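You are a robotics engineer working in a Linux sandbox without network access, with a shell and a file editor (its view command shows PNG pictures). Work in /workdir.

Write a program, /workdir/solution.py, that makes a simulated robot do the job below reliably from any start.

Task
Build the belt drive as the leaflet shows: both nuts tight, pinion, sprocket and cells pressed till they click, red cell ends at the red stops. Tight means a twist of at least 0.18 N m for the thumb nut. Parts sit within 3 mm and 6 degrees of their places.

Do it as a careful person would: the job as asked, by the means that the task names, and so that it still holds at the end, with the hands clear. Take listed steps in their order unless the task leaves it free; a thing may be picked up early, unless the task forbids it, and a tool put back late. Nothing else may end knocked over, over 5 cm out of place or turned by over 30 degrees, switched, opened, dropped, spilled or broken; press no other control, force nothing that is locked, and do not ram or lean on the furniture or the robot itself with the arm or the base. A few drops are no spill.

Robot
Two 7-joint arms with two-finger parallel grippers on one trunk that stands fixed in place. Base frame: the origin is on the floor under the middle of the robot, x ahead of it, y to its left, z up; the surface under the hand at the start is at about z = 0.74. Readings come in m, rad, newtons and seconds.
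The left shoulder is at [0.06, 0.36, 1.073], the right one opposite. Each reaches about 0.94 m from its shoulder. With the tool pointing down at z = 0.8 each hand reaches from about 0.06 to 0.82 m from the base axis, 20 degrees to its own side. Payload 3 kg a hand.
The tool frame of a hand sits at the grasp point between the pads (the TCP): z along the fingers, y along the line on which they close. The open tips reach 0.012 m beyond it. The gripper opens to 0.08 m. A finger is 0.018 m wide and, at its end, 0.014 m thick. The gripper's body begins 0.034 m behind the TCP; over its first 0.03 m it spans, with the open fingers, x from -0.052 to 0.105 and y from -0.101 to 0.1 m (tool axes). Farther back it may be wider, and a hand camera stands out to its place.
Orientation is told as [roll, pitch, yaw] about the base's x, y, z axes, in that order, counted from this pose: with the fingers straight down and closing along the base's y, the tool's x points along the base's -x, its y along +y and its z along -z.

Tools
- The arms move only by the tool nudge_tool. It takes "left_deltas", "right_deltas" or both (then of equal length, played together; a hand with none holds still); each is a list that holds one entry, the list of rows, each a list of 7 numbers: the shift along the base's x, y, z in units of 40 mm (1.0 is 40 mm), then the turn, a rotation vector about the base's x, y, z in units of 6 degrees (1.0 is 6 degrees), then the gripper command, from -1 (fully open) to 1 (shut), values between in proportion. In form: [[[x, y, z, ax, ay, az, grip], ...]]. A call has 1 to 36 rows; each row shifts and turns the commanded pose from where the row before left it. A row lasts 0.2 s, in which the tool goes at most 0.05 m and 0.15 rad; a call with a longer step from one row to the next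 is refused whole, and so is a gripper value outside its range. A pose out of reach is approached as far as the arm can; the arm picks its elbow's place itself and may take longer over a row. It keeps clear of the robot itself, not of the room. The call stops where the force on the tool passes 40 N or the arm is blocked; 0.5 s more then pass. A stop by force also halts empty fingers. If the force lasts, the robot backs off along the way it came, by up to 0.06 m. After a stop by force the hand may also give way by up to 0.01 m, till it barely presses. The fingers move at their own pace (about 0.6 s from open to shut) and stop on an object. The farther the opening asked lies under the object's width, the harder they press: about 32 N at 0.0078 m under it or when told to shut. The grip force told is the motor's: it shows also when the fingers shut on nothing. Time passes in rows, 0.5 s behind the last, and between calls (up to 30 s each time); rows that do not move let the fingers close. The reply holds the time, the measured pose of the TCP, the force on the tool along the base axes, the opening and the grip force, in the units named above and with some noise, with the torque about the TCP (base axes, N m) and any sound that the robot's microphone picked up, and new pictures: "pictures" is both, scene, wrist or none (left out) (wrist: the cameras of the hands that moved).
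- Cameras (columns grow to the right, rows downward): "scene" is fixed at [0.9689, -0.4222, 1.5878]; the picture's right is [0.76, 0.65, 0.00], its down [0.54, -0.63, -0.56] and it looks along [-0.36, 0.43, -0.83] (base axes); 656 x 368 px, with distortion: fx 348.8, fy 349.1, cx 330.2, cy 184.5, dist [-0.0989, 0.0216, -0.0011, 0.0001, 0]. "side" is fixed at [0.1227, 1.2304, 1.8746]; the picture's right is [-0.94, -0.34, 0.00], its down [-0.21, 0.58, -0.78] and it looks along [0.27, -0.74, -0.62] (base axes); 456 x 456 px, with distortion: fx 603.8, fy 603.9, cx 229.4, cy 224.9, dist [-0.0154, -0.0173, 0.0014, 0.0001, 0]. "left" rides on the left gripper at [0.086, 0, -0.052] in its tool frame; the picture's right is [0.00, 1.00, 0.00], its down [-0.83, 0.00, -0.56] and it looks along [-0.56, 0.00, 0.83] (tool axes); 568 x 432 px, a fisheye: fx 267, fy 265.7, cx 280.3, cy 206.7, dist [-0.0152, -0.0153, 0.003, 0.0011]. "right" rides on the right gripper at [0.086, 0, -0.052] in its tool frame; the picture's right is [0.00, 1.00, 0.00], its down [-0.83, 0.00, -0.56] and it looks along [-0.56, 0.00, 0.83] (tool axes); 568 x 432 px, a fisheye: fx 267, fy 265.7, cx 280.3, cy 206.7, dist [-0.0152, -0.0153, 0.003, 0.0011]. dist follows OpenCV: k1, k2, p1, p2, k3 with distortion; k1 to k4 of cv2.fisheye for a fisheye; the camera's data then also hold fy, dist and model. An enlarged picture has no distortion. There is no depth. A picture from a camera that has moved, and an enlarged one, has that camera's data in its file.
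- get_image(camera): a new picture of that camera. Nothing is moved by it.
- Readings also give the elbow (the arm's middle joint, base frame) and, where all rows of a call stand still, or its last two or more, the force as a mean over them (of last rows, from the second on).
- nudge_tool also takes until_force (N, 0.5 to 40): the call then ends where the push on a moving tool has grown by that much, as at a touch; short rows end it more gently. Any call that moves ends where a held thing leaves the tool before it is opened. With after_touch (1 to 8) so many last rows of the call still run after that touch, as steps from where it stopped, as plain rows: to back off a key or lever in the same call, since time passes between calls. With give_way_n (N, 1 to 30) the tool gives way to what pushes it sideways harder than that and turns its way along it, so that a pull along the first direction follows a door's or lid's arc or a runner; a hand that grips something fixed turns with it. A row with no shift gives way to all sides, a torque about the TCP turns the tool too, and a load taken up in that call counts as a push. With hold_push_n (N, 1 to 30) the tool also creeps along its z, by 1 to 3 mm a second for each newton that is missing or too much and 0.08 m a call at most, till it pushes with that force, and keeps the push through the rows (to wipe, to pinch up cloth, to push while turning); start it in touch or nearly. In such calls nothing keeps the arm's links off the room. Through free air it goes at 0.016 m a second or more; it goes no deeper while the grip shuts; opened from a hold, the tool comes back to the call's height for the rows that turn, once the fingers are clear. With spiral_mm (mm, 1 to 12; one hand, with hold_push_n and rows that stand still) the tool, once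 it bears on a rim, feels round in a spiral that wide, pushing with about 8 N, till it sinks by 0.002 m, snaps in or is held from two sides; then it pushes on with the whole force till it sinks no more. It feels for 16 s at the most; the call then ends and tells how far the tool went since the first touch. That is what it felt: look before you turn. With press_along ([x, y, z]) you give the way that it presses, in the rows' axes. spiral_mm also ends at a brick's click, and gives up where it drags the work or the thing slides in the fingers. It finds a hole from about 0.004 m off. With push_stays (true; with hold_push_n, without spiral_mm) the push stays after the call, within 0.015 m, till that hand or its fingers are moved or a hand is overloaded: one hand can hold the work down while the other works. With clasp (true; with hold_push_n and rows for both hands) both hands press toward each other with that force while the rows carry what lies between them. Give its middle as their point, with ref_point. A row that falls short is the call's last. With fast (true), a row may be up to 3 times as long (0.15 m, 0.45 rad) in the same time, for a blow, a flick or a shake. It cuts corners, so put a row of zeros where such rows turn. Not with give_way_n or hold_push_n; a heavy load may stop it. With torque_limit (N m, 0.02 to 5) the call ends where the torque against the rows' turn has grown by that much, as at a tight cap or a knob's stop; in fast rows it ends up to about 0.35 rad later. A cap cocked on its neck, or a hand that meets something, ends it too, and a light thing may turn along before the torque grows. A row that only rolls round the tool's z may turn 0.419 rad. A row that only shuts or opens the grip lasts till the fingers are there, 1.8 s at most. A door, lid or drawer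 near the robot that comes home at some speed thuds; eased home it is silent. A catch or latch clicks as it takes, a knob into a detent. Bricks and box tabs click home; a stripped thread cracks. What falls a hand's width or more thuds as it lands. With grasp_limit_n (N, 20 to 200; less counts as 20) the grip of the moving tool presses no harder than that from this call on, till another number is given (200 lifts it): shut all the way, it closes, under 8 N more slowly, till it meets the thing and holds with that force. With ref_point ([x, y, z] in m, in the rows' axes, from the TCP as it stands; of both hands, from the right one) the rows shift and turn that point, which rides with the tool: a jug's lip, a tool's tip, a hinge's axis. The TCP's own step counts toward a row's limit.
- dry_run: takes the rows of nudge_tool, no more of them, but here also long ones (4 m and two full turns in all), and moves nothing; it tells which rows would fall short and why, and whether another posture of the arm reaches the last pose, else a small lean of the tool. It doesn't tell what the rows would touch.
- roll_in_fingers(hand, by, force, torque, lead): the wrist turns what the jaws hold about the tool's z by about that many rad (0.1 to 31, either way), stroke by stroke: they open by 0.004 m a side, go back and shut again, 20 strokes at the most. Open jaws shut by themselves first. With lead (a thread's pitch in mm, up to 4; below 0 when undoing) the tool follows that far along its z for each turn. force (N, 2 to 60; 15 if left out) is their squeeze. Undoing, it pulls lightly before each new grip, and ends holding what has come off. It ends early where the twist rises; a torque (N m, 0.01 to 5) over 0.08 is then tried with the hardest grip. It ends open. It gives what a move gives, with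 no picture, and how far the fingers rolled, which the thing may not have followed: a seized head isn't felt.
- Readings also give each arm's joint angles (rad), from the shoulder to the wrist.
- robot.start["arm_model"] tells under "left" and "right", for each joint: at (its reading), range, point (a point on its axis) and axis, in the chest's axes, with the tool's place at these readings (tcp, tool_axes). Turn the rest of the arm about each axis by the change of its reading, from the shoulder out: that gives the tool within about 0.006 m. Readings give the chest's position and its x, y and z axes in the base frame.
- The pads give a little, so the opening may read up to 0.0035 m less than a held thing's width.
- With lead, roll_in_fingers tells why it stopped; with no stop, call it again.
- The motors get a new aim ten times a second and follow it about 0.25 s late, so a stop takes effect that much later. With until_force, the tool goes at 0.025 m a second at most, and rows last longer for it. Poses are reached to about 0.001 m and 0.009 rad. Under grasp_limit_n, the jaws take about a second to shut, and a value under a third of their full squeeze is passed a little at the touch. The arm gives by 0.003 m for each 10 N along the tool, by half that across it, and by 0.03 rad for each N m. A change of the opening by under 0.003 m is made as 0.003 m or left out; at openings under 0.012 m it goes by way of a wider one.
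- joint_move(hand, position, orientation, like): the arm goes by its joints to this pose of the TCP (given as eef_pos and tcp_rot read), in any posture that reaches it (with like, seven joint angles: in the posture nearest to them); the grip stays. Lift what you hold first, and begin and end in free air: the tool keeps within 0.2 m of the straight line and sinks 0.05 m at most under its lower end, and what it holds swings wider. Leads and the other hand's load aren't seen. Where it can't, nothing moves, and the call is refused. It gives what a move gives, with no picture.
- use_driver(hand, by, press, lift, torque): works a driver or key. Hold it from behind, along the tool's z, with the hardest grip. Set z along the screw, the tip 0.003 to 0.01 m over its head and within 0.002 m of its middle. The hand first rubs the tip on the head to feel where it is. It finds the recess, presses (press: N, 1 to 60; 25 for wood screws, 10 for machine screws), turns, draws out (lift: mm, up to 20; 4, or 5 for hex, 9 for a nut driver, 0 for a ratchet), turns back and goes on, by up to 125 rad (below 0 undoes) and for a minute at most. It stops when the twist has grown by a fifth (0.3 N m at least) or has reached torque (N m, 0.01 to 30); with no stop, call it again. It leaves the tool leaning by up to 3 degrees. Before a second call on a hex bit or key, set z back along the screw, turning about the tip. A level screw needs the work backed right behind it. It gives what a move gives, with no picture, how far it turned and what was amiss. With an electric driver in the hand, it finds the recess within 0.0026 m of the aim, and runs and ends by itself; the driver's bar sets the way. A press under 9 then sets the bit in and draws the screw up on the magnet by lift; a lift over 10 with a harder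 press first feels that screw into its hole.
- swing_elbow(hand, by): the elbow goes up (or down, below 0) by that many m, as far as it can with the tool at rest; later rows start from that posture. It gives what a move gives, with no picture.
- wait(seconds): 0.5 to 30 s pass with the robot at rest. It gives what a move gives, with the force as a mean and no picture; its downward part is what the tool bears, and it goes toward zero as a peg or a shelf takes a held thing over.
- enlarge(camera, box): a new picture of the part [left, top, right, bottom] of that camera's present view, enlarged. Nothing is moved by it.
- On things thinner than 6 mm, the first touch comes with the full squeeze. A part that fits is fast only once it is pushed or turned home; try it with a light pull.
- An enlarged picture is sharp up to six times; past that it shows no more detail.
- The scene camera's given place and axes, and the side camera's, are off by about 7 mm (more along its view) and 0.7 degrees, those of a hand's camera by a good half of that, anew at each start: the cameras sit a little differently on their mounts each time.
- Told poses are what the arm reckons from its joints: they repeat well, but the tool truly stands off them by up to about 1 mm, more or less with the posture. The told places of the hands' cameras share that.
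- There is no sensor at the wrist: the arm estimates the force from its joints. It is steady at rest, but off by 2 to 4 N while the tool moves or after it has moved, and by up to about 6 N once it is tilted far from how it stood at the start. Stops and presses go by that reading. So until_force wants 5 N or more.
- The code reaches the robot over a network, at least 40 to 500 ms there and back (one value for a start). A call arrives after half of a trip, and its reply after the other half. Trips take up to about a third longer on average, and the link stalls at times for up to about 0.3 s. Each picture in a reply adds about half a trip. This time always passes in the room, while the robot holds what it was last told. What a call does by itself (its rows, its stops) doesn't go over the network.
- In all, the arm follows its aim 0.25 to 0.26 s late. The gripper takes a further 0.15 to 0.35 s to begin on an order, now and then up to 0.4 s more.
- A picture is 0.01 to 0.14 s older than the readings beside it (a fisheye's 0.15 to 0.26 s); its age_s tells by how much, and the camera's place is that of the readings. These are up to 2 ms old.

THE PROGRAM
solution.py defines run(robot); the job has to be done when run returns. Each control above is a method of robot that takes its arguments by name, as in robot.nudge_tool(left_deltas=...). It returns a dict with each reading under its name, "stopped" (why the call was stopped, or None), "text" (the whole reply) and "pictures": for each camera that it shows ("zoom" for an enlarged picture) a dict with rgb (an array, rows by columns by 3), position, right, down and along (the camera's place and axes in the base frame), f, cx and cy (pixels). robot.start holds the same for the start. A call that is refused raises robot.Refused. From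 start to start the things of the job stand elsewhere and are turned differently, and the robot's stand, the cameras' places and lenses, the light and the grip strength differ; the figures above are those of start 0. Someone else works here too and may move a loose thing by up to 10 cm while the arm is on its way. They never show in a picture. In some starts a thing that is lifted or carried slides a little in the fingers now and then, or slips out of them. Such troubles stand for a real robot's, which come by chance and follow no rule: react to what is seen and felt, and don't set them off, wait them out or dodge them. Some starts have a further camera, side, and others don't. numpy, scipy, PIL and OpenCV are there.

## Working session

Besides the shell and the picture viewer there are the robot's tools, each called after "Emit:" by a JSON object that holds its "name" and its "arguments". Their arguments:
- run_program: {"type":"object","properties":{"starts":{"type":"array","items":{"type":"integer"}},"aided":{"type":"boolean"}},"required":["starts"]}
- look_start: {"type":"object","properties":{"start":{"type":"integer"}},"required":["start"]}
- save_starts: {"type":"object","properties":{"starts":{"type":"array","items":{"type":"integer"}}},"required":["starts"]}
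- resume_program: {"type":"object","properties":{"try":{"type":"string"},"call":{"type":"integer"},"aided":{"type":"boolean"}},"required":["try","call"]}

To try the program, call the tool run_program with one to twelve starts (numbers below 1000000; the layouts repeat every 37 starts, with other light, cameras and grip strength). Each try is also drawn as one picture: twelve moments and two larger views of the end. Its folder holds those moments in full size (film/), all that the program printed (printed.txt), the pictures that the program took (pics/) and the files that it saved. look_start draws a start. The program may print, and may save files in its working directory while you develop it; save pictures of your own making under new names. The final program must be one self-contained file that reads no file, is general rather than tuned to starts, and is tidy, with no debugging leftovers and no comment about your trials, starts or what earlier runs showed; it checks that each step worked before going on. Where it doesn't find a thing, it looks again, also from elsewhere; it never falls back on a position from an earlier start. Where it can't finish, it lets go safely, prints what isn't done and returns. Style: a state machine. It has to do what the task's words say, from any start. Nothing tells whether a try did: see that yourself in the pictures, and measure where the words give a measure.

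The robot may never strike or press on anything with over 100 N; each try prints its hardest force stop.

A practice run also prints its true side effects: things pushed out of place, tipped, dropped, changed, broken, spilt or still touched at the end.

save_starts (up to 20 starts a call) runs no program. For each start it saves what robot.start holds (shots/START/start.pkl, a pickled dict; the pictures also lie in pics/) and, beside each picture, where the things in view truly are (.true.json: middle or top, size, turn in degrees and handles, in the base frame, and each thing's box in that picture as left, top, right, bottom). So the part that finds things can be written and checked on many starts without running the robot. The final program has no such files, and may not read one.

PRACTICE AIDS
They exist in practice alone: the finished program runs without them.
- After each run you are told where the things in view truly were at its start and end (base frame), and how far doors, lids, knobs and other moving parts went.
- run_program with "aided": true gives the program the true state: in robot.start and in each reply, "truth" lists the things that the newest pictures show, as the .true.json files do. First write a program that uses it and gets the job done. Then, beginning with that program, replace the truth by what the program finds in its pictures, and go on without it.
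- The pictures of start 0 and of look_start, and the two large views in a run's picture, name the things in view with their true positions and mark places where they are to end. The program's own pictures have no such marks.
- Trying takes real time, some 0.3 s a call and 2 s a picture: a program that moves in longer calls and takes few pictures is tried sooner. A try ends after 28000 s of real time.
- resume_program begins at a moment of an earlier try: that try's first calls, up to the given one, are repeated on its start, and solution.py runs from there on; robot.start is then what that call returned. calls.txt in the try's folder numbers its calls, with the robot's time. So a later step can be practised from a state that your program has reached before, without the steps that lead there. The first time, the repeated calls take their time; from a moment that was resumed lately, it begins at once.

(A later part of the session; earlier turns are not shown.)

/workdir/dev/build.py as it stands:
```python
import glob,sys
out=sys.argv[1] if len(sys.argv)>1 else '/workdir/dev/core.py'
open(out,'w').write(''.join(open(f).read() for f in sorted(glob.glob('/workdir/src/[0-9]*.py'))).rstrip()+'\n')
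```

```bash
cd /workdir; python3 dev/build.py solution.py; wc solution.py; cat src/70_job.py
```

```text
  2180  12566 104918 solution.py
# --------------------------------------------------------------------- the state machine

# Places of the left hand, as x and y from what it looks at, height, pitch and yaw in degrees.
SURVEY = [(-200, 200, 960, 0, 0), (-80, 340, 960, 0, 0), (60, 320, 950, 12, 0), (70, 150, 950, 12, 0),
          (-90, 100, 970, 0, 0)]
CALIBRATION = [(-90, 100, 970, 0, 0), (20, 60, 900, 0, -75), (-10, 0, 880, -20, 0), (20, 0, 920, 22, 0),
               (20, -60, 900, 0, 75)]
SECOND_SURVEY = [(-280, 60, 930, 0, 0), (-200, 330, 930, 0, 30), (20, 380, 930, 0, -40), (110, 230, 900, 25, 0),
                 (90, 40, 910, 25, 0), (-20, 60, 920, 0, -70), (-40, 0, 900, -15, 0)]
NEAR_BY = [(-40, 0, 930, 0, 0), (30, 80, 900, 12, 0), (30, -80, 900, 12, 0)]
OVER_THE_DRIVE = [(-30, 70, 920, 0, 0), (40, 40, 920, 15, 0), (20, 30, 920, 0, -70)]
FAULTS = (Trouble, ArithmeticError, LookupError, ValueError, cv2.error)
MOST_ATTEMPTS = 20
NUT_PITCH, TIGHT_TWIST = 1.0, 0.19
SEAT_PLAY = 5  # The plate may shift in its frame; a part beside its pin or holder is much farther off.


class Job:
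    """Each state is a method that gives the next one."""

    def __init__(self, robot):
        self.link = Link(robot)
        self.arms = [Arm(self.link, name) for name in ("left", "right")]
        self.bench = self.pilot = None
        self.steps = list(STEPS)
        self.start_step()

    def start_step(self):
        self.attempts, self.searches, self.spoiled = 0, 0, []
        self.plan, self.last_seen, self.clicks_before = Plan(), None, self.link.clicks
        self.taken, self.was_level, self.seat, self.target, self.lift = None, True, None, None, 0.0
        self.inserted, self.turned, self.tight, self.second_tries = False, 0.0, False, 0

    @property
    def step(self):
        return self.steps[0]

    @property
    def arm(self):
        return self.plan.arm

    @property
    def clicked(self):
        return self.link.clicks > self.clicks_before

    def run(self, state):
        while state:
            try:
                state = state()
            except FAULTS as trouble:
                print(f"Trouble in '{state.__name__}': {trouble}.")
                state = None if state == self.finish else self.again(self.recover)

    def again(self, state):
        """Counts a further attempt at the present step."""
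        self.attempts += 1
        return state if self.attempts <= MOST_ATTEMPTS else self.finish

    # Finding things

    def find_plate(self):
        for place in ((560, 170, 1020), (620, 230, 1100), (470, 200, 1080)):
            views = []
            for arm in self.arms:
                arm.move(vantage(arm, (0, 0), *place, 0, 0))
                views.append(arm.look())
            plate = rough_plate(views)
            if plate is not None:
                self.bench = Bench(plate)
                self.pilot = Pilot(self.arms, self.bench)
                return self.survey
        print("The work board is not to be seen.")
        return self.finish

    def survey(self):
        """Calibrates both cameras on the plate, and finds the furniture and the parts."""
        bench, plates, views = self.bench, [], {}
        for arm in self.arms:
            origin = bench.plate[:3, 3]
            views[arm] = self.pilot.views_round(arm, origin, SURVEY)
            vantages = [arm.within_reach(vantage(arm, origin, *place)) for place in CALIBRATION]
            close_ups = self.pilot.close_views(arm, vantages, apply(bench.plate, PLATE.points))
            fit = calibrate(arm.camera, bench.plate, close_ups)
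            bench.plate = fit.pose
            bench.learn_colour(arm.camera, views[arm])
            plates.append(fit.pose)
        difference = inverse(plates[0]) @ plates[1]
        if np.linalg.norm(difference[:3, 3]) > 4:
            raise Trouble("the two cameras disagree about the plate")
        bench.plate = plates[0] @ pose(difference[:3, 3] / 2, turn(rotation_vector(difference[:3, :3]) / 2))
        bench.find_furniture([view for arm in self.arms for view in views[arm][1:3]])
        bench.find_parts([view for arm in self.arms for view in views[arm]])
        bench.surveyed = True
        return self.choose_part

    def search_for_part(self):
        """Takes the next of the ways to look for a missing part."""
        ways = [self.look_near_by, self.look_on_seat, *[self.look_all_over, self.look_on_top] * 2, self.look_all_over]
        self.searches += 1
        if self.searches > len(ways):
            print(f"The {self.step.kind.name} is not to be found.")
            return self.finish
        return ways[self.searches - 1]

    def look_near_by(self):
        if self.last_seen is not None:
            views = self.pilot.views_round(self.arm, self.last_seen, NEAR_BY)
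            self.bench.find_parts(views, on_plate=True, around=self.last_seen)
        return self.choose_part

    def look_on_seat(self):
        return self.search_for_part if self.seat is None else self.verify

    def look_all_over(self):
        bench, views = self.bench, self.views_of_both(SURVEY if self.searches == 5 else SECOND_SURVEY)
        bench.parts = [part for part in bench.parts if part.fitted]
        bench.find_parts(views, on_plate=True)
        return self.choose_part

    def look_on_top(self):
        self.bench.find_on_top(self.step.kind, self.views_of_both(OVER_THE_DRIVE))
        return self.choose_part

    def views_of_both(self, places):
        return [view for arm in self.arms for view in self.pilot.views_round(arm, self.bench.plate[:3, 3], places)]

    def lose(self, part):
        self.last_seen = part.middle
        if part in self.bench.parts:
            self.bench.parts.remove(part)
        return self.search_for_part

    def refute(self, part, reason):
        print(f"The {part.kind.name} {reason}.")
        self.bench.refuted.append(part)
        return self.again(self.lose(part))

    # Picking up

    def choose_part(self):
        if not self.steps:
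            return self.finish
        parts = [part for part in self.bench.parts if part.kind is self.step.kind and not part.fitted]
        if not parts:
            return self.search_for_part
        plans = [plan_pick(self.arms, self.bench, part, self.step, self.spoiled) for part in parts]
        self.plan = min(plans, key=lambda plan: plan.cost)
        if self.plan.arm is None:
            self.plan.arm = min(self.arms, key=lambda arm: np.linalg.norm(arm.shoulder - self.plan.part.middle))
        return self.inspect

    def inspect(self):
        """Measures the part from just above its grasp, and plans anew."""
        arm, part, earlier = self.arm, self.plan.part, self.plan
        arm.asked_opening = FULL_OPENING
        pairs = self.pilot.crossed_vantages(arm, part)
        if earlier.pick is not None:
            pairs = self.pilot.parallel_vantages(arm, backed_off(earlier.pick, 30)) + pairs
        sighting = self.bench.find_again(part, self.pilot.clearest_views(arm, pairs, part))
        if not convincing(part.kind, sighting):
            return self.refute(part, "is no longer where it was")
        self.bench.put_down(part, sighting.pose)
        self.inserted = False
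        plan = plan_pick([arm], self.bench, part, self.step, self.spoiled)
        if plan.cost > earlier.cost + 4:
            return self.again(self.choose_part)
        if plan.cost > PUSHING_COST + 5:
            push = plan_push(self.arms, self.bench, part, self.step, self.spoiled)
            plan = push if push.cost < plan.cost else plan
        if plan.arm is None:
            return self.refute(part, "cannot be taken where it seems to be")
        self.plan = plan
        if plan.push is not None:
            return self.push_out
        if earlier.pick is None or near(plan.pick, earlier.pick, 30, 30 * DEG):
            return self.pick_up
        return self.again(self.inspect)

    def push_out(self):
        """Pushes a cramped part to where the fingers have room round it."""
        arm, part, start = self.arm, self.plan.part, self.plan.pick
        self.spoiled.append(pushing_frame(part, self.plan.push))
        self.searches = 0
        arm.set_fingers(max(1, self.plan.grasp.width))
        if not self.pilot.approach(arm, shifted(start, 8 * Z), start):
            arm.feel_towards(shifted(start, self.plan.push), pace=3)
        part.pose = shifted(part.pose, (arm.pose[:3, 3] - start[:3, 3]) * (0.8, 0.8, 0))
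        arm.move(shifted(arm.pose, 6 * Z - 3 * unit(self.plan.push)), pace=5)
        return self.again(self.lose(part))

    def pick_up(self):
        arm, part, grasp, pick = self.arm, self.plan.part, self.plan.grasp, self.plan.pick
        self.searches = 0
        arm.set_fingers(grasp.opening)
        touched = self.pilot.approach(arm, backed_off(pick), pick)
        if touched and arm.miss(pick) > 3:
            raise Trouble(f"the hand touched something on its way to the {part.kind.name}")
        if not touched and arm.miss(pick) > 0.8:
            arm.feel_towards(pick)
        arm.set_fingers(0)
        if arm.opening < 2:
            self.let_go()
            return self.refute(part, "was not between the fingers")
        if not grasp.fits(arm.opening):
            raise Trouble(f"the fingers closed to {arm.opening:.1f} mm on the {part.kind.name}")
        miss = (inverse(arm.pose) @ pick)[:3, 3] * (1, 0, 1)
        if not arm.lift(12):
            raise Trouble(f"the {part.kind.name} does not lift")
        self.bench.parts.remove(part)
        self.taken = shifted(inverse(grasp.tool), miss)
        arm.load = Part(part.shape, self.taken, part.kind)
        self.was_level = not grasp.skew and min(abs(abs(part.pose[2, 2]) - level) for level in (0, 1)) < 1e-6
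        return self.aim

    def held_grasp(self):
        """The grasp as it now is."""
        grasp, load = self.plan.grasp, self.arm.load
        if not grasp.fits(self.arm.opening):
            raise Trouble(f"the {load.kind.name} has left the fingers")
        lean = angle_between(load.pose[:3, 2], -Z) / DEG if math.isfinite(grasp.lean) else math.inf
        return Grasp(inverse(load.pose), grasp.width, lean)

    def set_down(self):
        """Puts the part on a free spot, to take it anew."""
        arm, grasp, relief = self.arm, self.held_grasp(), self.bench.relief()
        spots = free_spots(arm, self.bench, relief)
        for slant in (0, 15, -15, 35, -35):
            choice = choose_stage(arm, relief, arm.load.kind, spots, grasp, slant * DEG)
            if choice.tool is not None:
                break
        else:
            raise Trouble(f"there is no way to set the {arm.load.kind.name} down")
        if not self.pilot.approach(arm, shifted(choice.tool, 6 * Z)):
            arm.feel_towards(shifted(choice.tool, (choice.lift - 1) * Z), pace=1.5)
        part = Part(arm.load.shape, arm.pose @ arm.load.pose, arm.load.kind)
        self.let_go()
        part.pose = turned_about(part.middle, swing(part.pose[:3, 2], level_axis(part.pose))) @ part.pose
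        part.pose = shifted(part.pose, (self.bench.floor(part.middle) - part.points[:, 2].min()) * Z)
        self.bench.parts.append(part)
        return self.again(self.choose_part)

    def let_go(self):
        """Opens the fingers a little and backs off."""
        arm = self.arm
        arm.load = None
        arm.set_fingers(max(arm.opening, self.plan.grasp.width + SPARE_OPENING))
        arm.move(backed_off(arm.pose), pace=8)

    # Fitting

    def aim(self):
        """Measures the part in the hand, and its seat from just above it."""
        arm, step, bench, load = self.arm, self.step, self.bench, self.arm.load
        seat = bench.plate @ step.seat
        choice = choose_seat(arm, self.bench.relief(), step, seat, self.held_grasp())
        if choice.tool is None:
            return self.set_down
        self.seat, self.target = seat, choice.tool
        around = apply(seat, step.kind.shape.points)
        around = np.vstack([around + offset for offset in (step.guide * Z, 25 * X, -25 * X, 25 * Y, -25 * Y)])
        views, close_ups = [], []
        for place in self.pilot.parallel_vantages(arm, shifted(choice.tool, (step.guide - step.rest + 12) * Z))[0]:
            views += self.pilot.close_views(arm, [place], around)
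            close_ups.append(arm.look_closely(apply(arm.pose, load.points), border=8))
        load.pose = find_in_hand(load.kind, self.taken, close_ups, self.was_level).pose
        choice = choose_seat(arm, self.bench.relief(), step, seat, self.held_grasp())
        if choice.tool is None:
            return self.set_down
        self.seat = bench.measure_seat(step, views)
        self.target, self.lift = self.seat @ inverse(seat) @ choice.tool, choice.lift
        return self.insert

    def insert(self):
        """Threads the part on, feeling round for the way in if it stops short."""
        arm, step = self.arm, self.step
        entry, goal = shifted(self.target, (step.guide - step.rest + 4) * Z), shifted(self.target, self.lift * Z)
        self.clicks_before = self.link.clicks
        if not self.pilot.approach(arm, entry):
            arm.move(entry, tolerance=0.3, pace=5)
            threaded = shifted(entry, -min(9, entry[2, 3] - goal[2, 3]) * Z)
            if not arm.feel_towards(threaded, pace=1.2):
                arm.feel_towards(shifted(goal, -0.7 * Z), pace=3)
        self.held_grasp()
        if arm.pose[2, 3] > goal[2, 3] + 2.5:
            arm.push_down(10, spiral_mm=3)
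        if arm.pose[2, 3] > goal[2, 3] + 4 and not self.clicked and arm.lift(entry[2, 3] - arm.pose[2, 3] + 3):
            raise Trouble(f"the {step.kind.name} does not go on")
        self.inserted = True
        return self.tighten if step.kind is NUT else self.release

    def release(self):
        if self.step.carrier and not self.clicked:
            self.arm.push_down(20)
        self.let_go()
        return self.press if self.step.clicks and not self.clicked else self.verify

    def press(self):
        """Presses the part home with the fingertips."""
        arm, part = self.arm, Thing(self.step.kind.shape, shifted(self.seat, self.step.rest * Z))
        top = np.array([*part.middle[:2], part.points[:, 2].max()])
        tools = pose(top + (12 - self.step.rest) * Z, self.bench.plate[:3, :3]) @ SPINS @ pose(rotation=POINTING_DOWN)
        if self.step.kind is CELL:
            tools = tools[::len(tools) // 2]
        choice = choose(arm, self.bench.relief(), tools, Grasp(None, 0, 0))
        if choice.tool is None:
            raise Trouble(f"there is no way to press the {self.step.kind.name}")
        touch = shifted(choice.tool, self.step.rest * Z)
        self.pilot.travel(arm, self.pilot.hover(arm, shifted(arm.pose, 15 * Z)))
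        arm.set_fingers(4)
        self.pilot.approach(arm, shifted(touch, 12 * Z), shifted(touch, 2 * Z))
        for force in (20, 28):
            if not self.clicked:
                arm.push_down(force)
        arm.move(shifted(arm.pose, 20 * Z), pace=8)
        return self.verify

    def tighten(self):
        """Runs the nut down its stud, turns it on as hard as the pads can, and tries its twist."""
        arm, home = self.arm, shifted(self.target, -(self.step.rest + 1) * Z)
        for _ in range(4):
            turned, stop = arm.roll(15, NUT_PITCH, torque=0.27)
            self.turned += turned
            left = max(0, self.step.rest - self.turned / math.tau * NUT_PITCH)
            upright = swing(arm.pose[:3, 2], home[:3, 2]) @ arm.pose[:3, :3]
            arm.move(pose(home[:3, 3] + left * Z, upright), tolerance=0.8, pace=5)
            if stop:
                break
        if "nothing" not in stop:
            arm.roll(2, NUT_PITCH, torque=0.4, force=60)
            self.tight = "torque asked for" in arm.roll(1, NUT_PITCH, torque=TIGHT_TWIST, force=60)[1]
        self.let_go()
        return self.verify

    def regrip(self):
        """Goes back to a nut that is on its stud but not yet tight."""
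        self.arm.set_fingers(NUT.width + SPARE_OPENING)
        if self.pilot.approach(self.arm, shifted(self.target, 20 * Z), self.target):
            raise Trouble("the hand touched something on its way to the nut")
        return self.tighten

    def verify(self):
        """Checks in pictures that the part sits on its seat."""
        arm, step = self.arm, self.step
        self.pilot.travel(arm, self.pilot.hover(arm, shifted(arm.pose, 12 * Z)))
        arm.asked_opening = FULL_OPENING
        part = Part(step.kind.shape, self.bench.plate @ step.seat, step.kind)
        views = self.pilot.clearest_views(arm, self.pilot.crossed_vantages(arm, part), part)
        sighting = self.bench.find_on_seat(step, self.seat, views)
        miss = apply(sighting.pose, part.shape.middle) - apply(self.seat, part.shape.middle)
        seen = confirming(step.kind, sighting) if self.inserted else convincing(step.kind, sighting)
        lean = angle_between(sighting.pose[:3, 2], self.seat[:3, 2])
        in_line = seen and math.hypot(*miss[:2]) < SEAT_PLAY and lean < 5 * DEG
        loose = not self.tight if step.kind is NUT else step.clicks and not self.clicked
        if in_line and (loose and self.second_tries < 3 or step.kind is NUT and miss[2] > 2.5):
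            self.second_tries += 1
            return self.again(self.regrip if step.kind is NUT else self.press)
        if in_line and miss[2] < 2.5:
            print(f"{'Done, but not felt to be fast' if loose else 'Done'}: {step.title}.")
            part.fitted = True
            self.bench.parts.append(part)
            self.steps.pop(0)
            self.start_step()
            return self.choose_part
        print(f"The {step.kind.name} is not on its seat.")
        if not convincing(step.kind, sighting):
            return self.again(self.lose(part))
        self.bench.put_down(part, sighting.pose)
        return self.again(self.choose_part)

    # When things go wrong

    def recover(self):
        """Gets the hand clear, and goes on with what it holds or else looks for the part."""
        if self.bench is None or not self.bench.surveyed:
            self.park_both()
            return self.find_plate
        arm = self.arm
        if arm is None:
            return self.choose_part
        if arm.load and self.plan.grasp.fits(arm.opening):
            if arm.lift(self.pilot.hover(arm, shifted(arm.pose, 10 * Z))[2, 3] - arm.pose[2, 3]):
                return self.aim if self.attempts % 3 else self.set_down
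            if self.seat is not None:
                self.let_go()
                return self.verify
        if arm.load:
            lost = Thing(arm.load.shape, arm.pose @ arm.load.pose)
            self.let_go()
            return self.lose(lost)
        if self.plan.pick is not None:
            self.spoiled.append(self.plan.pick)
            self.let_go()
        self.pilot.park(arm)
        return self.choose_part

    def finish(self):
        """Lets go of anything still held, takes the hands away, and tells what is left undone."""
        for step in self.steps:
            print(f"Not done: {step.title}.")
        if self.arm and self.arm.load:
            with contextlib.suppress(*FAULTS):
                self.set_down()
        if self.arm and self.arm.load:
            self.arm.feel_towards(shifted(self.arm.pose, (self.bench.table - self.arm.pose[2, 3]) * Z))
            self.let_go()
        self.park_both()
        return None

    def park_both(self):
        for arm in self.arms if self.pilot else ():
            with contextlib.suppress(Trouble):
                self.pilot.park(arm)


def run(robot):
    job = Job(robot)
    job.run(job.find_plate)
```

```bash
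cd /workdir; cat src/20_kit.py src/55_bench.py
```

```text
# ----------------------------------------------------------------------------- the kit
# The plate's frame has its origin in the middle of the plate's top face, with the cell
# holders toward -x and the red stops toward -y.  A part's axis is its z.

ROW_X, WELL_Y, POST_Y = 26, 58, 88
SHAFT_Y = {"white": 26, "yellow": -6, "blue": -42}
BUSH_LENGTH = {"white": 26, "yellow": 34, "blue": 42}
HOLDER_X, HOLDER_Y = -40, 38
SHAFT_TOP, POST_TOP, STUD_TOP = 65, 56, 74
BOARD_Z, TABLE_Z = -12, -21
BOARD_X, BOARD_Y = (-123, 167), (-340, 340)
SIGNS = list(itertools.product((-1, 1), repeat=2))


def holder(x, y):
    yield Box((x - 11, x + 11), (y - 29, y + 29), (0, 2.7), "black")
    yield Box((x - 8, x + 8), (y - 29, y - 25.7), (2.7, 15), "red")
    yield Box((x - 8, x + 8), (y + 25.7, y + 29), (2.7, 15), "black")
    for a, b in SIGNS:
        yield Box((x + a * 7.6, x + a * 10.7), (y + b * 17.4, y + b * 22.7), (2.7, 11.3), "black")


def cradle(x, y):
    yield Box((x - 11, x + 11), (y - 22, y + 22), (BOARD_Z, -6), "wood")
    for a, b in SIGNS:
        yield Box((x + a * 7.7, x + a * 11), (y + b * 16, y + b * 22), (-6, -1), "wood")


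def peg(x, y):
    yield Cylinder(10, BOARD_Z, -4, "wood", x, y)
    yield Cylinder(2.2, -4, 1.5, "wood", x, y)


PLATE = Shape(
    Box((-60, 60), (-102, 102), (BOARD_Z, 0), "white"), Ring(14.7, 0, ROW_X, WELL_Y),
    *(Cylinder(2.5, 0, SHAFT_TOP - 1, "steel", ROW_X, y) for y in SHAFT_Y.values()),
    *(Cylinder(6, 0, POST_TOP, "brass", ROW_X, y) for y in (POST_Y, -POST_Y)),
    *(Cylinder(3, POST_TOP, STUD_TOP, "steel", ROW_X, y) for y in (POST_Y, -POST_Y)),
    *holder(HOLDER_X, HOLDER_Y), *holder(HOLDER_X, -HOLDER_Y))
BOARD = Shape(Box(BOARD_X, BOARD_Y, (TABLE_Z, BOARD_Z), "board"))
FITTINGS = [
    Shape(*(Box((a * 60.5, a * 71), (-50, 50), (BOARD_Z, -4), "wood") for a in (-1, 1)),
          *(Box((-28, 28), (b * 102.5, b * 113), (BOARD_Z, -4), "wood") for b in (-1, 1))),
    Shape(*(Box((104, 140), (y - 4, y + 4), (BOARD_Z, -2), "wood") for y in (-65, 65))),
    *(Shape(*peg(x, y)) for x in (-63, 22) for y in (-170, -255)),
    *(Shape(*cradle(97, y)) for y in (-170, -255)),
    *(Shape(Cylinder(2, BOARD_Z, -2, "wood", 2, y)) for y in (165, 225, 285)),
    *(Shape(Cylinder(2.6, BOARD_Z, -2, "wood", 72, y)) for y in (165, 225)),
    Shape(Cylinder(4, BOARD_Z, -4, "wood", -63, 225))]
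LEAFLET = Shape(Box((0, 6), (-210, 210), (0, 297), "white"))
LEAFLET_Z, LEAFLET_LEAN = TABLE_Z + 4.7, 30 * DEG
BASKET = Shape(Box((-132, 132), (-107, 107), (0, 80), "white"), Box((-112, 112), (-127, 127), (0, 80), "white"),
               *(Cylinder(20, 0, 80, "white", a * 112, b * 107) for a, b in SIGNS))
BASKET_RIM = Shape(*(Box((a * 128.5, a * 131.5), (-100, 100), (79.5, 80), "white") for a in (-1, 1)),
                   *(Box((-105, 105), (b * 123.5, b * 126.5), (79.5, 80), "white") for b in (-1, 1)))


@dataclass(frozen=True, eq=False)
class Kind:
    """A kind of part.

    The pads take it across its axis, where it is `width` wide, at one of `heights`, the first
    for choice.  `disc` is the height of a wider portion below that.
    """
    name: str
    shape: Shape
    colour: str
    width: float
    heights: tuple
    disc: float = 0
    reversible: bool = False

    @property
    def length(self):
        return self.shape.points[:, 2].max()

    @property
    def pale(self):
        return self.colour in ("white", "steel")

    def badge(self):
        """The portion of the part that has its main colour."""
        return Shape(*(solid for solid in self.shape.solids if solid.colour == self.colour))

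    def may_cover(self, area):
        """Whether a patch of its colour, seen from above, is about the right size."""
        face = np.prod(np.sort(np.ptp(self.badge.points, axis=0))[1:])
        return 0.15 * face < area < 3 * face + 900


def bored(radius, length, *solids):
    return Shape(*solids, Ring(radius, 0), Ring(radius, length))


def bush(colour):
    length = BUSH_LENGTH[colour]
    return Kind(f"{colour} bush", bored(2.85, length, Cylinder(6, 0, length, colour)), colour,
                12, (length - 8, length / 2), reversible=True)


def gear(colour):
    shape = bored(2.85, 16, Cylinder(23.9, 0, 6, colour, teeth=1.1), Cylinder(7.9, 6, 16, colour, teeth=1.1))
    return Kind(f"{colour} gear", shape, colour, 15, (12.5,), disc=6)


CELL = Kind("cell", Shape(Cylinder(7, 0, 34, "green"), Cylinder(7, 34, 50, "red")), "red", 14, (25, 15, 35))
MOTOR = Kind("motor", Shape(Cylinder(14, 0, 5, "black"), Cylinder(14, 5, 31, "steel"), Ring(13, 32),
                            Cylinder(5, 31, 34, "steel"), Cylinder(2, 34, 43, "steel")), "steel", 28, (26, 18))
PINION = Kind("pinion", bored(2.35, 10, Cylinder(7.9, 0, 10, "brass", teeth=1.1)), "brass", 15, (6.5,),
              reversible=True)
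BUSHES = {colour: bush(colour) for colour in SHAFT_Y}
GEARS = {"white": gear("white"), "yellow": gear("yellow"),
         "blue": Kind("blue gear", Shape(Cylinder(27.9, 0, 6, "blue", teeth=1.1), Cylinder(7, 6, 24, "blue"),
                                         Cylinder(4, 24, 34, "steel"), Ring(2.85, 0)), "blue", 14, (17,), disc=6)}
BRIDGE = Kind("bridge", Shape(Box((-13, 13), (-99, 99), (0, 5), "red"), *(
    Ring(radius, z, 0, y) for z in (0, 5)
    for radius, y in ((3.3, POST_Y), (3.3, -POST_Y), (2.9, SHAFT_Y["white"]), (2.9, SHAFT_Y["yellow"]),
                      (7.5, SHAFT_Y["blue"])))), "red", 26, (0.5,))
NUT = Kind("thumb nut", bored(3.35, 15, Cylinder(7, 0, 5, "brass"), Cylinder(12.7, 5, 15, "brass", teeth=0.3)),
           "brass", 25, (11,))
SPROCKET = Kind("sprocket", bored(4.35, 15, Cylinder(18.2, 0, 5, "black", teeth=1.8), Cylinder(10, 5, 15, "black")),
                "black", 20, (11.5,), disc=5)


@dataclass(eq=False)
class Thing:
    shape: Shape
    pose: np.ndarray

    @property
    def middle(self):
        return apply(self.pose, self.shape.middle)

    @property
    def points(self):
        return apply(self.pose, self.shape.points)


@dataclass(eq=False)
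class Part(Thing):
    kind: Kind
    fitted: bool = False


@dataclass(frozen=True, eq=False)
class Step:
    """A step of the leaflet.

    `seat` is the part's place in the plate's frame.  Counted from there upward, it meets what
    guides it at `guide`, comes to rest at `rest` before it is pressed or screwed home, and may
    be let go at up to `drop`.  The fingers may lean from its axis by up to `lean` degrees.
    """
    title: str
    kind: Kind
    seat: np.ndarray
    guide: float
    rest: float = 0
    drop: float = 0
    lean: float = 0
    carrier: Kind = None

    @property
    def clicks(self):
        return self.kind in (CELL, PINION, SPROCKET)


def in_row(y, z):
    return pose((ROW_X, y, z))


STEPS = [
    *(Step(f"press the {which} cell in", CELL, pose((HOLDER_X, y + 25, 10), turn(X * 90 * DEG)), 12, rest=5, lean=180)
      for which, y in (("first", -HOLDER_Y), ("second", HOLDER_Y))),
    Step("set the motor in its well", MOTOR, in_row(WELL_Y, -9), 9, drop=2, lean=20),
    Step("press the pinion on", PINION, in_row(WELL_Y, 25), 10, rest=1, lean=20, carrier=MOTOR),
    *(Step(f"put the {colour} bush on", BUSHES[colour], in_row(y, 0), SHAFT_TOP, drop=44, lean=60)
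      for colour, y in SHAFT_Y.items()),
    *(Step(f"put the {colour} gear on", GEARS[colour], in_row(y, BUSH_LENGTH[colour]), SHAFT_TOP - BUSH_LENGTH[colour],
           drop=6, lean=30) for colour, y in SHAFT_Y.items()),
    Step("put the bridge on", BRIDGE, in_row(0, POST_TOP), STUD_TOP - POST_TOP + 2, drop=2, lean=50),
    *(Step(f"tighten the {which} nut", NUT, in_row(y, POST_TOP + 5), STUD_TOP - POST_TOP - 5, rest=6)
      for which, y in (("first", POST_Y), ("second", -POST_Y))),
    Step("press the sprocket on", SPROCKET, in_row(SHAFT_Y["blue"], 66), 10, rest=1, lean=20, carrier=GEARS["blue"]),
]


PAD_CENTRE = 7


def fingers(opening):
    half = opening / 2
    return [Box((-breadth, breadth), (side * half, side * (half + thickness)), z, "grey") for side in (-1, 1)
            for breadth, thickness, z in ((9, 14, (-8, 12)), (10, 20, (-18, -8)), (10.5, 27, (-34, -18)))]


# The gripper in its tool frame: body, motor box, camera, its bracket, and the wrist.
HAND_BODY = [Box((-21, 21), (-101, 101), (-100, -34), "grey"), Box((-52, -20), (-16, 16), (-85, -46), "grey"),
             Box((66, 106), (-14, 14), (-75, -34), "grey"), Box((20, 80), (-14, 14), (-100, -58), "grey"),
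             Cylinder(55, -250, -95, "grey")]


def hand_shape(opening):
    """What the hand camera sees of its own gripper, at an opening in whole millimetres."""
    return Shape(*fingers(opening), HAND_BODY[0])


# ---------------------------------------------------------------------------- the bench

KIT = [BRIDGE, *GEARS.values(), SPROCKET, MOTOR, CELL, CELL, NUT, NUT, *BUSHES.values(), PINION]
PLATE_HEIGHT = 740 - TABLE_Z
MOST_DOUBTS = 3  # A sighting that has come to nothing this often is not believed again.


def least_score(kind):
    """Steel mirrors what is round it, so less is asked of the motor's looks."""
    return 0.42 if kind is MOTOR else 0.5


def convincing(kind, sighting):
    return sighting.score > least_score(kind)


def confirming(kind, sighting):
    """Less is asked of a part that was just put there, and least of a white one on the white plate."""
    return sighting.score > (0.18 if kind.colour == "white" else 0.3)


def nearest_views(views, point, others, count=3):
    """The pictures that show a point and its surroundings best."""
    around = point + 15 * np.array([Z, Z + X, Z - X, Z + Y, Z - Y])
    return sorted(views, key=lambda view: -view.sees(around, others).mean() ** 2 * view.pixels_per_mm(point))[:count]


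def rough_plate(views):
    """Where the plate stands, judged by the work board under it."""
    steps = np.arange(-650, 650, Overview.SPACING)
    patches = Overview(views, grid(steps + 700, steps, [PLATE_HEIGHT + BOARD_Z])).patches("board")
    for patch in patches[:1]:
        middle, sides, angle = cv2.minAreaRect(patch[:, :2].astype(np.float32))
        yaw = wrapped(2 * (angle + 90 * (sides[0] > sides[1])) * DEG) / 2
        if np.allclose(sorted(sides), (np.ptp(BOARD_X), np.ptp(BOARD_Y)), atol=45):
            return pose((*middle, PLATE_HEIGHT), turn(Z * yaw)) @ pose((-np.mean(BOARD_X), 0, 0))
    return None


def calibrate(camera, plate, views):
    """Learns from close pictures of the plate how a camera really sits; gives the plate's fit."""
    shifts = grid(ticks(-30, 30, 3), ticks(-30, 30, 3), [0]).reshape(-1, 3)
    plate = best_places(PLATE, [plate @ pose(rotation=turn(Z * yaw * DEG)) for yaw in (-3, 0, 3)], shifts, views, ())[0]
    for _ in range(4):
        fit = fit_edges(PLATE, plate, views, (10, 10, 0, 0, 0, 0.05), (8, 8, 6, 4, 3, 2, 1, 0.7, 0.7),
                        mount_doubt=(4, 4, 4, 0.01, 0.01, 0.01), spacing=3)
        camera.mount, plate = camera.mount @ fit.correction, fit.pose
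        if np.linalg.norm(fit.correction[:3, 3]) < 0.2:
            break
    return fit


class Bench:
    """What is known of the work place."""

    def __init__(self, plate):
        self.plate, self.furniture, self.parts, self.surveyed = plate, [], [], False
        self.refuted = []

    @property
    def table(self):
        return self.plate[2, 3] + TABLE_Z

    def screens(self, but=None):
        """The things that may hide a part."""
        parts = [part for part in self.parts if part is not but]
        return [Thing(PLATE, self.plate), Thing(BOARD, self.plate), *self.furniture, *parts]

    def relief(self, but=None):
        return Relief(self.screens(but) + [Thing(shape, self.plate) for shape in FITTINGS], self.table)

    def put_down(self, part, place):
        """Notes a part's place, set onto what lies close under it."""
        part.pose = place
        lowest = part.points[part.points[:, 2] < part.points[:, 2].min() + 1]
        gaps = self.relief(but=part).gaps(np.array([pose(point) for point in lowest]), np.zeros((1, 3)), 1)
        part.pose = shifted(place, -min(gaps[abs(gaps) < 4.5], default=0.0) * Z)
        if part not in self.parts:
            self.parts.append(part)

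    def floor(self, points):
        """The height of the table, the board or the plate under some points."""
        local = apply(inverse(self.plate), points)[..., :2]
        level = np.full(local.shape[:-1], float(TABLE_Z))
        for slab in (BOARD.solids[0], PLATE.solids[0]):
            low, high = slab.bounds
            level[((local > low[:2] + 1) & (local < high[:2] - 1)).all(-1)] = high[2]
        return level + self.plate[2, 3]

    def open_side(self, point):
        """The level direction from a point that leads toward the plate and away from the nearest furniture."""
        way = unit((self.plate[:3, 3] - point) * (1, 1, 0))
        if self.furniture:
            offsets = (point - np.vstack([thing.points for thing in self.furniture])) * (1, 1, 0)
            way += unit(offsets[np.linalg.norm(offsets, axis=1).argmin()])
        return unit(way)

    def against_the_plate(self, views, but=None):
        """The views, made fit for finding a pale part on the plate."""
        top = apply(self.plate, grid(np.arange(-59, 60), np.arange(-101, 102), [0.5]).reshape(-1, 3))
        in_sight = [top[view.sees(top, self.screens(but))] for view in views]
        return [against_white(view, points) if len(points) else view for view, points in zip(views, in_sight)]

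    def learn_colour(self, camera, views):
        points = apply(self.plate, grid(ticks(*BOARD_X, 15), ticks(*BOARD_Y, 15), [BOARD_Z]).reshape(-1, 3))
        colours = [sample(view.rgb, view.project(points)[None])[0][view.sees(points, self.screens())] for view in views]
        camera.board_colour = np.median(np.vstack(colours), axis=0)

    def find_furniture(self, views):
        """Finds the leaflet behind the board and the basket beside it, if they are there."""
        shifts = grid(ticks(-20, 20, 5), ticks(-30, 30, 6), [0]).reshape(-1, 3)
        leaning = [turn(Z * yaw * DEG) @ turn(Y * LEAFLET_LEAN) for yaw in range(-15, 16, 6)]
        leaflets = [pose((x, y, LEAFLET_Z), lean) for x in (190, 230, 270) for y in range(-300, 301, 60)
                    for lean in leaning]
        baskets = [pose((x, side * y, TABLE_Z)) for x in range(-120, 201, 40) for y in (490, 550) for side in (-1, 1)]
        for shape, whole, places in ((LEAFLET, LEAFLET, leaflets), (BASKET_RIM, BASKET, baskets)):
            place = best_places(shape, [self.plate @ place for place in places], shifts, views, ())[0]
            for _ in range(4):
                starts = [shifted(turned_about(apply(place, shape.middle), turn(Z * yaw * DEG)) @ place, nudge * Y)
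                          for yaw, nudge in itertools.product((0, -2, 2), (0, -7, 7))]
                fits = [fit_edges(shape, start, views, (8, 8, 0, 0, 0, 0.05), (6, 4, 2, 1), spacing=10)
                        for start in starts]
                place = max(fits, key=lambda fit: fit.support).pose
            if looks(shape, place, np.zeros((1, 3)), views, ())[0] > 0.2:
                self.furniture.append(Thing(whole, place))

    def implausibility(self, kind, place, shifts=np.zeros((1, 3))):
        """What speaks against a place: that the part sinks into the floor, or stands on its head."""
        points = apply(place, kind.shape.points)
        lowest = points[np.argsort(points[:, 2])[::len(points) // 24][:8]] + shifts[:, None]
        sunk = (self.floor(lowest) - lowest[..., 2]).max(1)
        on_its_head = place[2, 2] < -0.6 and kind is not CELL and not kind.reversible
        return 0.03 * np.maximum(sunk - 2.5, 0) + 0.08 * on_its_head

    def search(self, kind, spot, views, but=None, radius=9):
        """Looks for a part that rests, in any attitude, on or round a spot."""
        others, steps = self.screens(but), ticks(-radius, radius, 3)
        shifts = grid(steps, steps, (-9, -4.5, 0, 8)).reshape(-1, 3)
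        places = [resting(kind, attitude, spot) for attitude in attitudes(kind)]
        starts = best_places(kind.shape, places, shifts, views, others, lambda p: self.implausibility(kind, p, shifts))
        sightings = [settle(kind, start, views, others) for start in starts[:3]]
        for sighting in sightings:
            sighting.score -= self.implausibility(kind, sighting.pose)[0]
        return max(sightings, key=lambda sighting: sighting.score)

    def find_again(self, part, views):
        """Looks closely for a part at and round its last known place."""
        others = self.screens(but=part)
        if part.kind.pale and self.floor(part.points).max() > self.plate[2, 3] - 1:
            views = self.against_the_plate(views, but=part)
        kept = settle(part.kind, part.pose, views, others)
        if kept.score < 0.8:
            spot = apply(part.pose, part.kind.badge.middle)
            spot[2] = max(self.floor(spot), part.points[:, 2].min() - 4)
            found = self.search(part.kind, spot, views, but=part)
            kept = found if found.score > kept.score + 0.02 else kept
        return levelled(part.kind, settle(part.kind, kept.pose, views, others, 1.5), views, others)

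    def measure_seat(self, step, views):
        """Where a step's seat is for the arm that took these pictures, in its present posture."""
        fit = fit_edges(PLATE, self.plate, views, (1.5, 1.5, 0, 0, 0, 0.006), (3, 2, 1, 0.7, 0.7), self.parts)
        plate = fit.pose if fit.support > 0.25 else self.plate
        seat = plate @ step.seat
        for carrier in [part for part in self.parts if part.kind is step.carrier]:
            start = plate @ inverse(self.plate) @ carrier.pose
            others = self.screens(but=carrier)
            fit = fit_edges(carrier.shape, start, views, (0.5, 0.5, 0, 0, 0, 0), (1.5, 1, 0.6), others)
            seat = shifted(seat, fit.pose[:3, 3] - start[:3, 3])
        return seat

    def find_on_seat(self, step, seat, views):
        """Looks for a part on its seat, or caught above it."""
        kind, others = step.kind, self.screens()
        seated = settle(kind, seat, views, others, 1.5, may_lean=False)
        above = best_places(kind.shape, [shifted(seat, z * Z) for z in ticks(0, step.guide + 2, 3)], np.zeros((1, 3)),
                            views, others)
        caught = max((settle(kind, start, views, others, 3.0) for start in above[:2]), key=lambda found: found.score)
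        return caught if caught.score > seated.score + 0.06 else seated

    def free_floor(self, points):
        """Which points of the floor lie neither under the furniture nor at a known part."""
        free = np.ones(points.shape[:-1], bool)
        for thing in self.furniture + self.parts:
            hull = cv2.convexHull(thing.points[:, :2].astype(np.float32))[:, 0]
            normals = unit(np.roll(hull, -1, 0) - hull)[:, ::-1] * (1, -1)
            distance = (points[..., :2] @ normals.T - (hull * normals).sum(1)).max(-1)
            free &= distance > (0 if thing in self.furniture else 4)
        return free

    def missing(self):
        kinds = list(KIT)
        for part in self.parts:
            kinds.remove(part.kind)
        return kinds

    def best_sighting(self, kind, patches, views, level=0.0):
        """The best sighting of a part among patches of its colour, at some level above the floor."""
        best = Sighting(None, 0.0)
        for patch in patches[:12]:
            if best.score < 0.78 and kind.may_cover(len(patch) * Overview.SPACING ** 2):
                spot = np.array([*patch.mean(0)[:2], self.floor(patch.mean(0)) + level])
                radius = np.clip(np.ptp(patch, axis=0).max() / 2 - kind.badge.reach + 6, 9, 18)
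                sighting = self.search(kind, spot, nearest_views(views, spot, self.screens()), radius=radius)
                middle = apply(sighting.pose, kind.shape.middle)
                if not level:
                    sighting.score -= 0.55 * max(0, 0.7 - self.free_floor(apply(sighting.pose, kind.badge.points)).mean())
                doubts = sum(part.kind is kind and np.linalg.norm(middle - part.middle) < 15 for part in self.refuted)
                if doubts:
                    sighting.score = min(sighting.score, least_score(kind) + 0.01 * (MOST_DOUBTS - doubts))
                if all(np.linalg.norm(middle - part.middle) > 9 for part in self.parts):
                    best = max(best, sighting, key=lambda found: found.score)
        return best

    def find_parts(self, views, on_plate=False, around=None):
        """Looks, everywhere or round a point, for all parts whose place is not known, the plain ones first."""
        @functools.cache
        def evidence(white_on_white):
            fit_views = self.against_the_plate(views) if white_on_white else views
            return fit_views, Overview(fit_views, floor, (5, 13, 24, 31), self.screens())

        steps = np.arange(-480, 480, Overview.SPACING)
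        floor = apply(self.plate, grid(steps[abs(steps) < 340], steps, [0]))
        floor[..., 2] = self.floor(floor)
        allowed = on_plate | (floor[:, :, 0, 2] < self.plate[2, 3] - 1)
        if around is not None:
            allowed &= np.linalg.norm(floor[:, :, 0, :2] - around[:2], axis=-1) < 190
        for kind in self.missing():
            fit_views, overview = evidence(on_plate and kind.pale)
            patches = overview.patches(kind.colour, allowed & self.free_floor(overview.floor))
            best = self.best_sighting(kind, patches, fit_views)
            if convincing(kind, best):
                self.put_down(Part(kind.shape, best.pose, kind), best.pose)

    def find_on_top(self, kind, views):
        """Looks for a part that has fallen onto the drive."""
        sightings, steps = [], np.arange(-124, 125, Overview.SPACING)
        views = self.against_the_plate(views) if kind.pale else views
        for level in (1, 15, 30, 45, 60):
            overview = Overview(views, apply(self.plate, grid(steps, steps, [level])), (5, 13), self.screens())
            sightings.append(self.best_sighting(kind, overview.patches(kind.colour), views, level))
        best = max(sightings, key=lambda found: found.score)
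        if convincing(kind, best):
            self.put_down(Part(kind.shape, best.pose, kind), best.pose)
```

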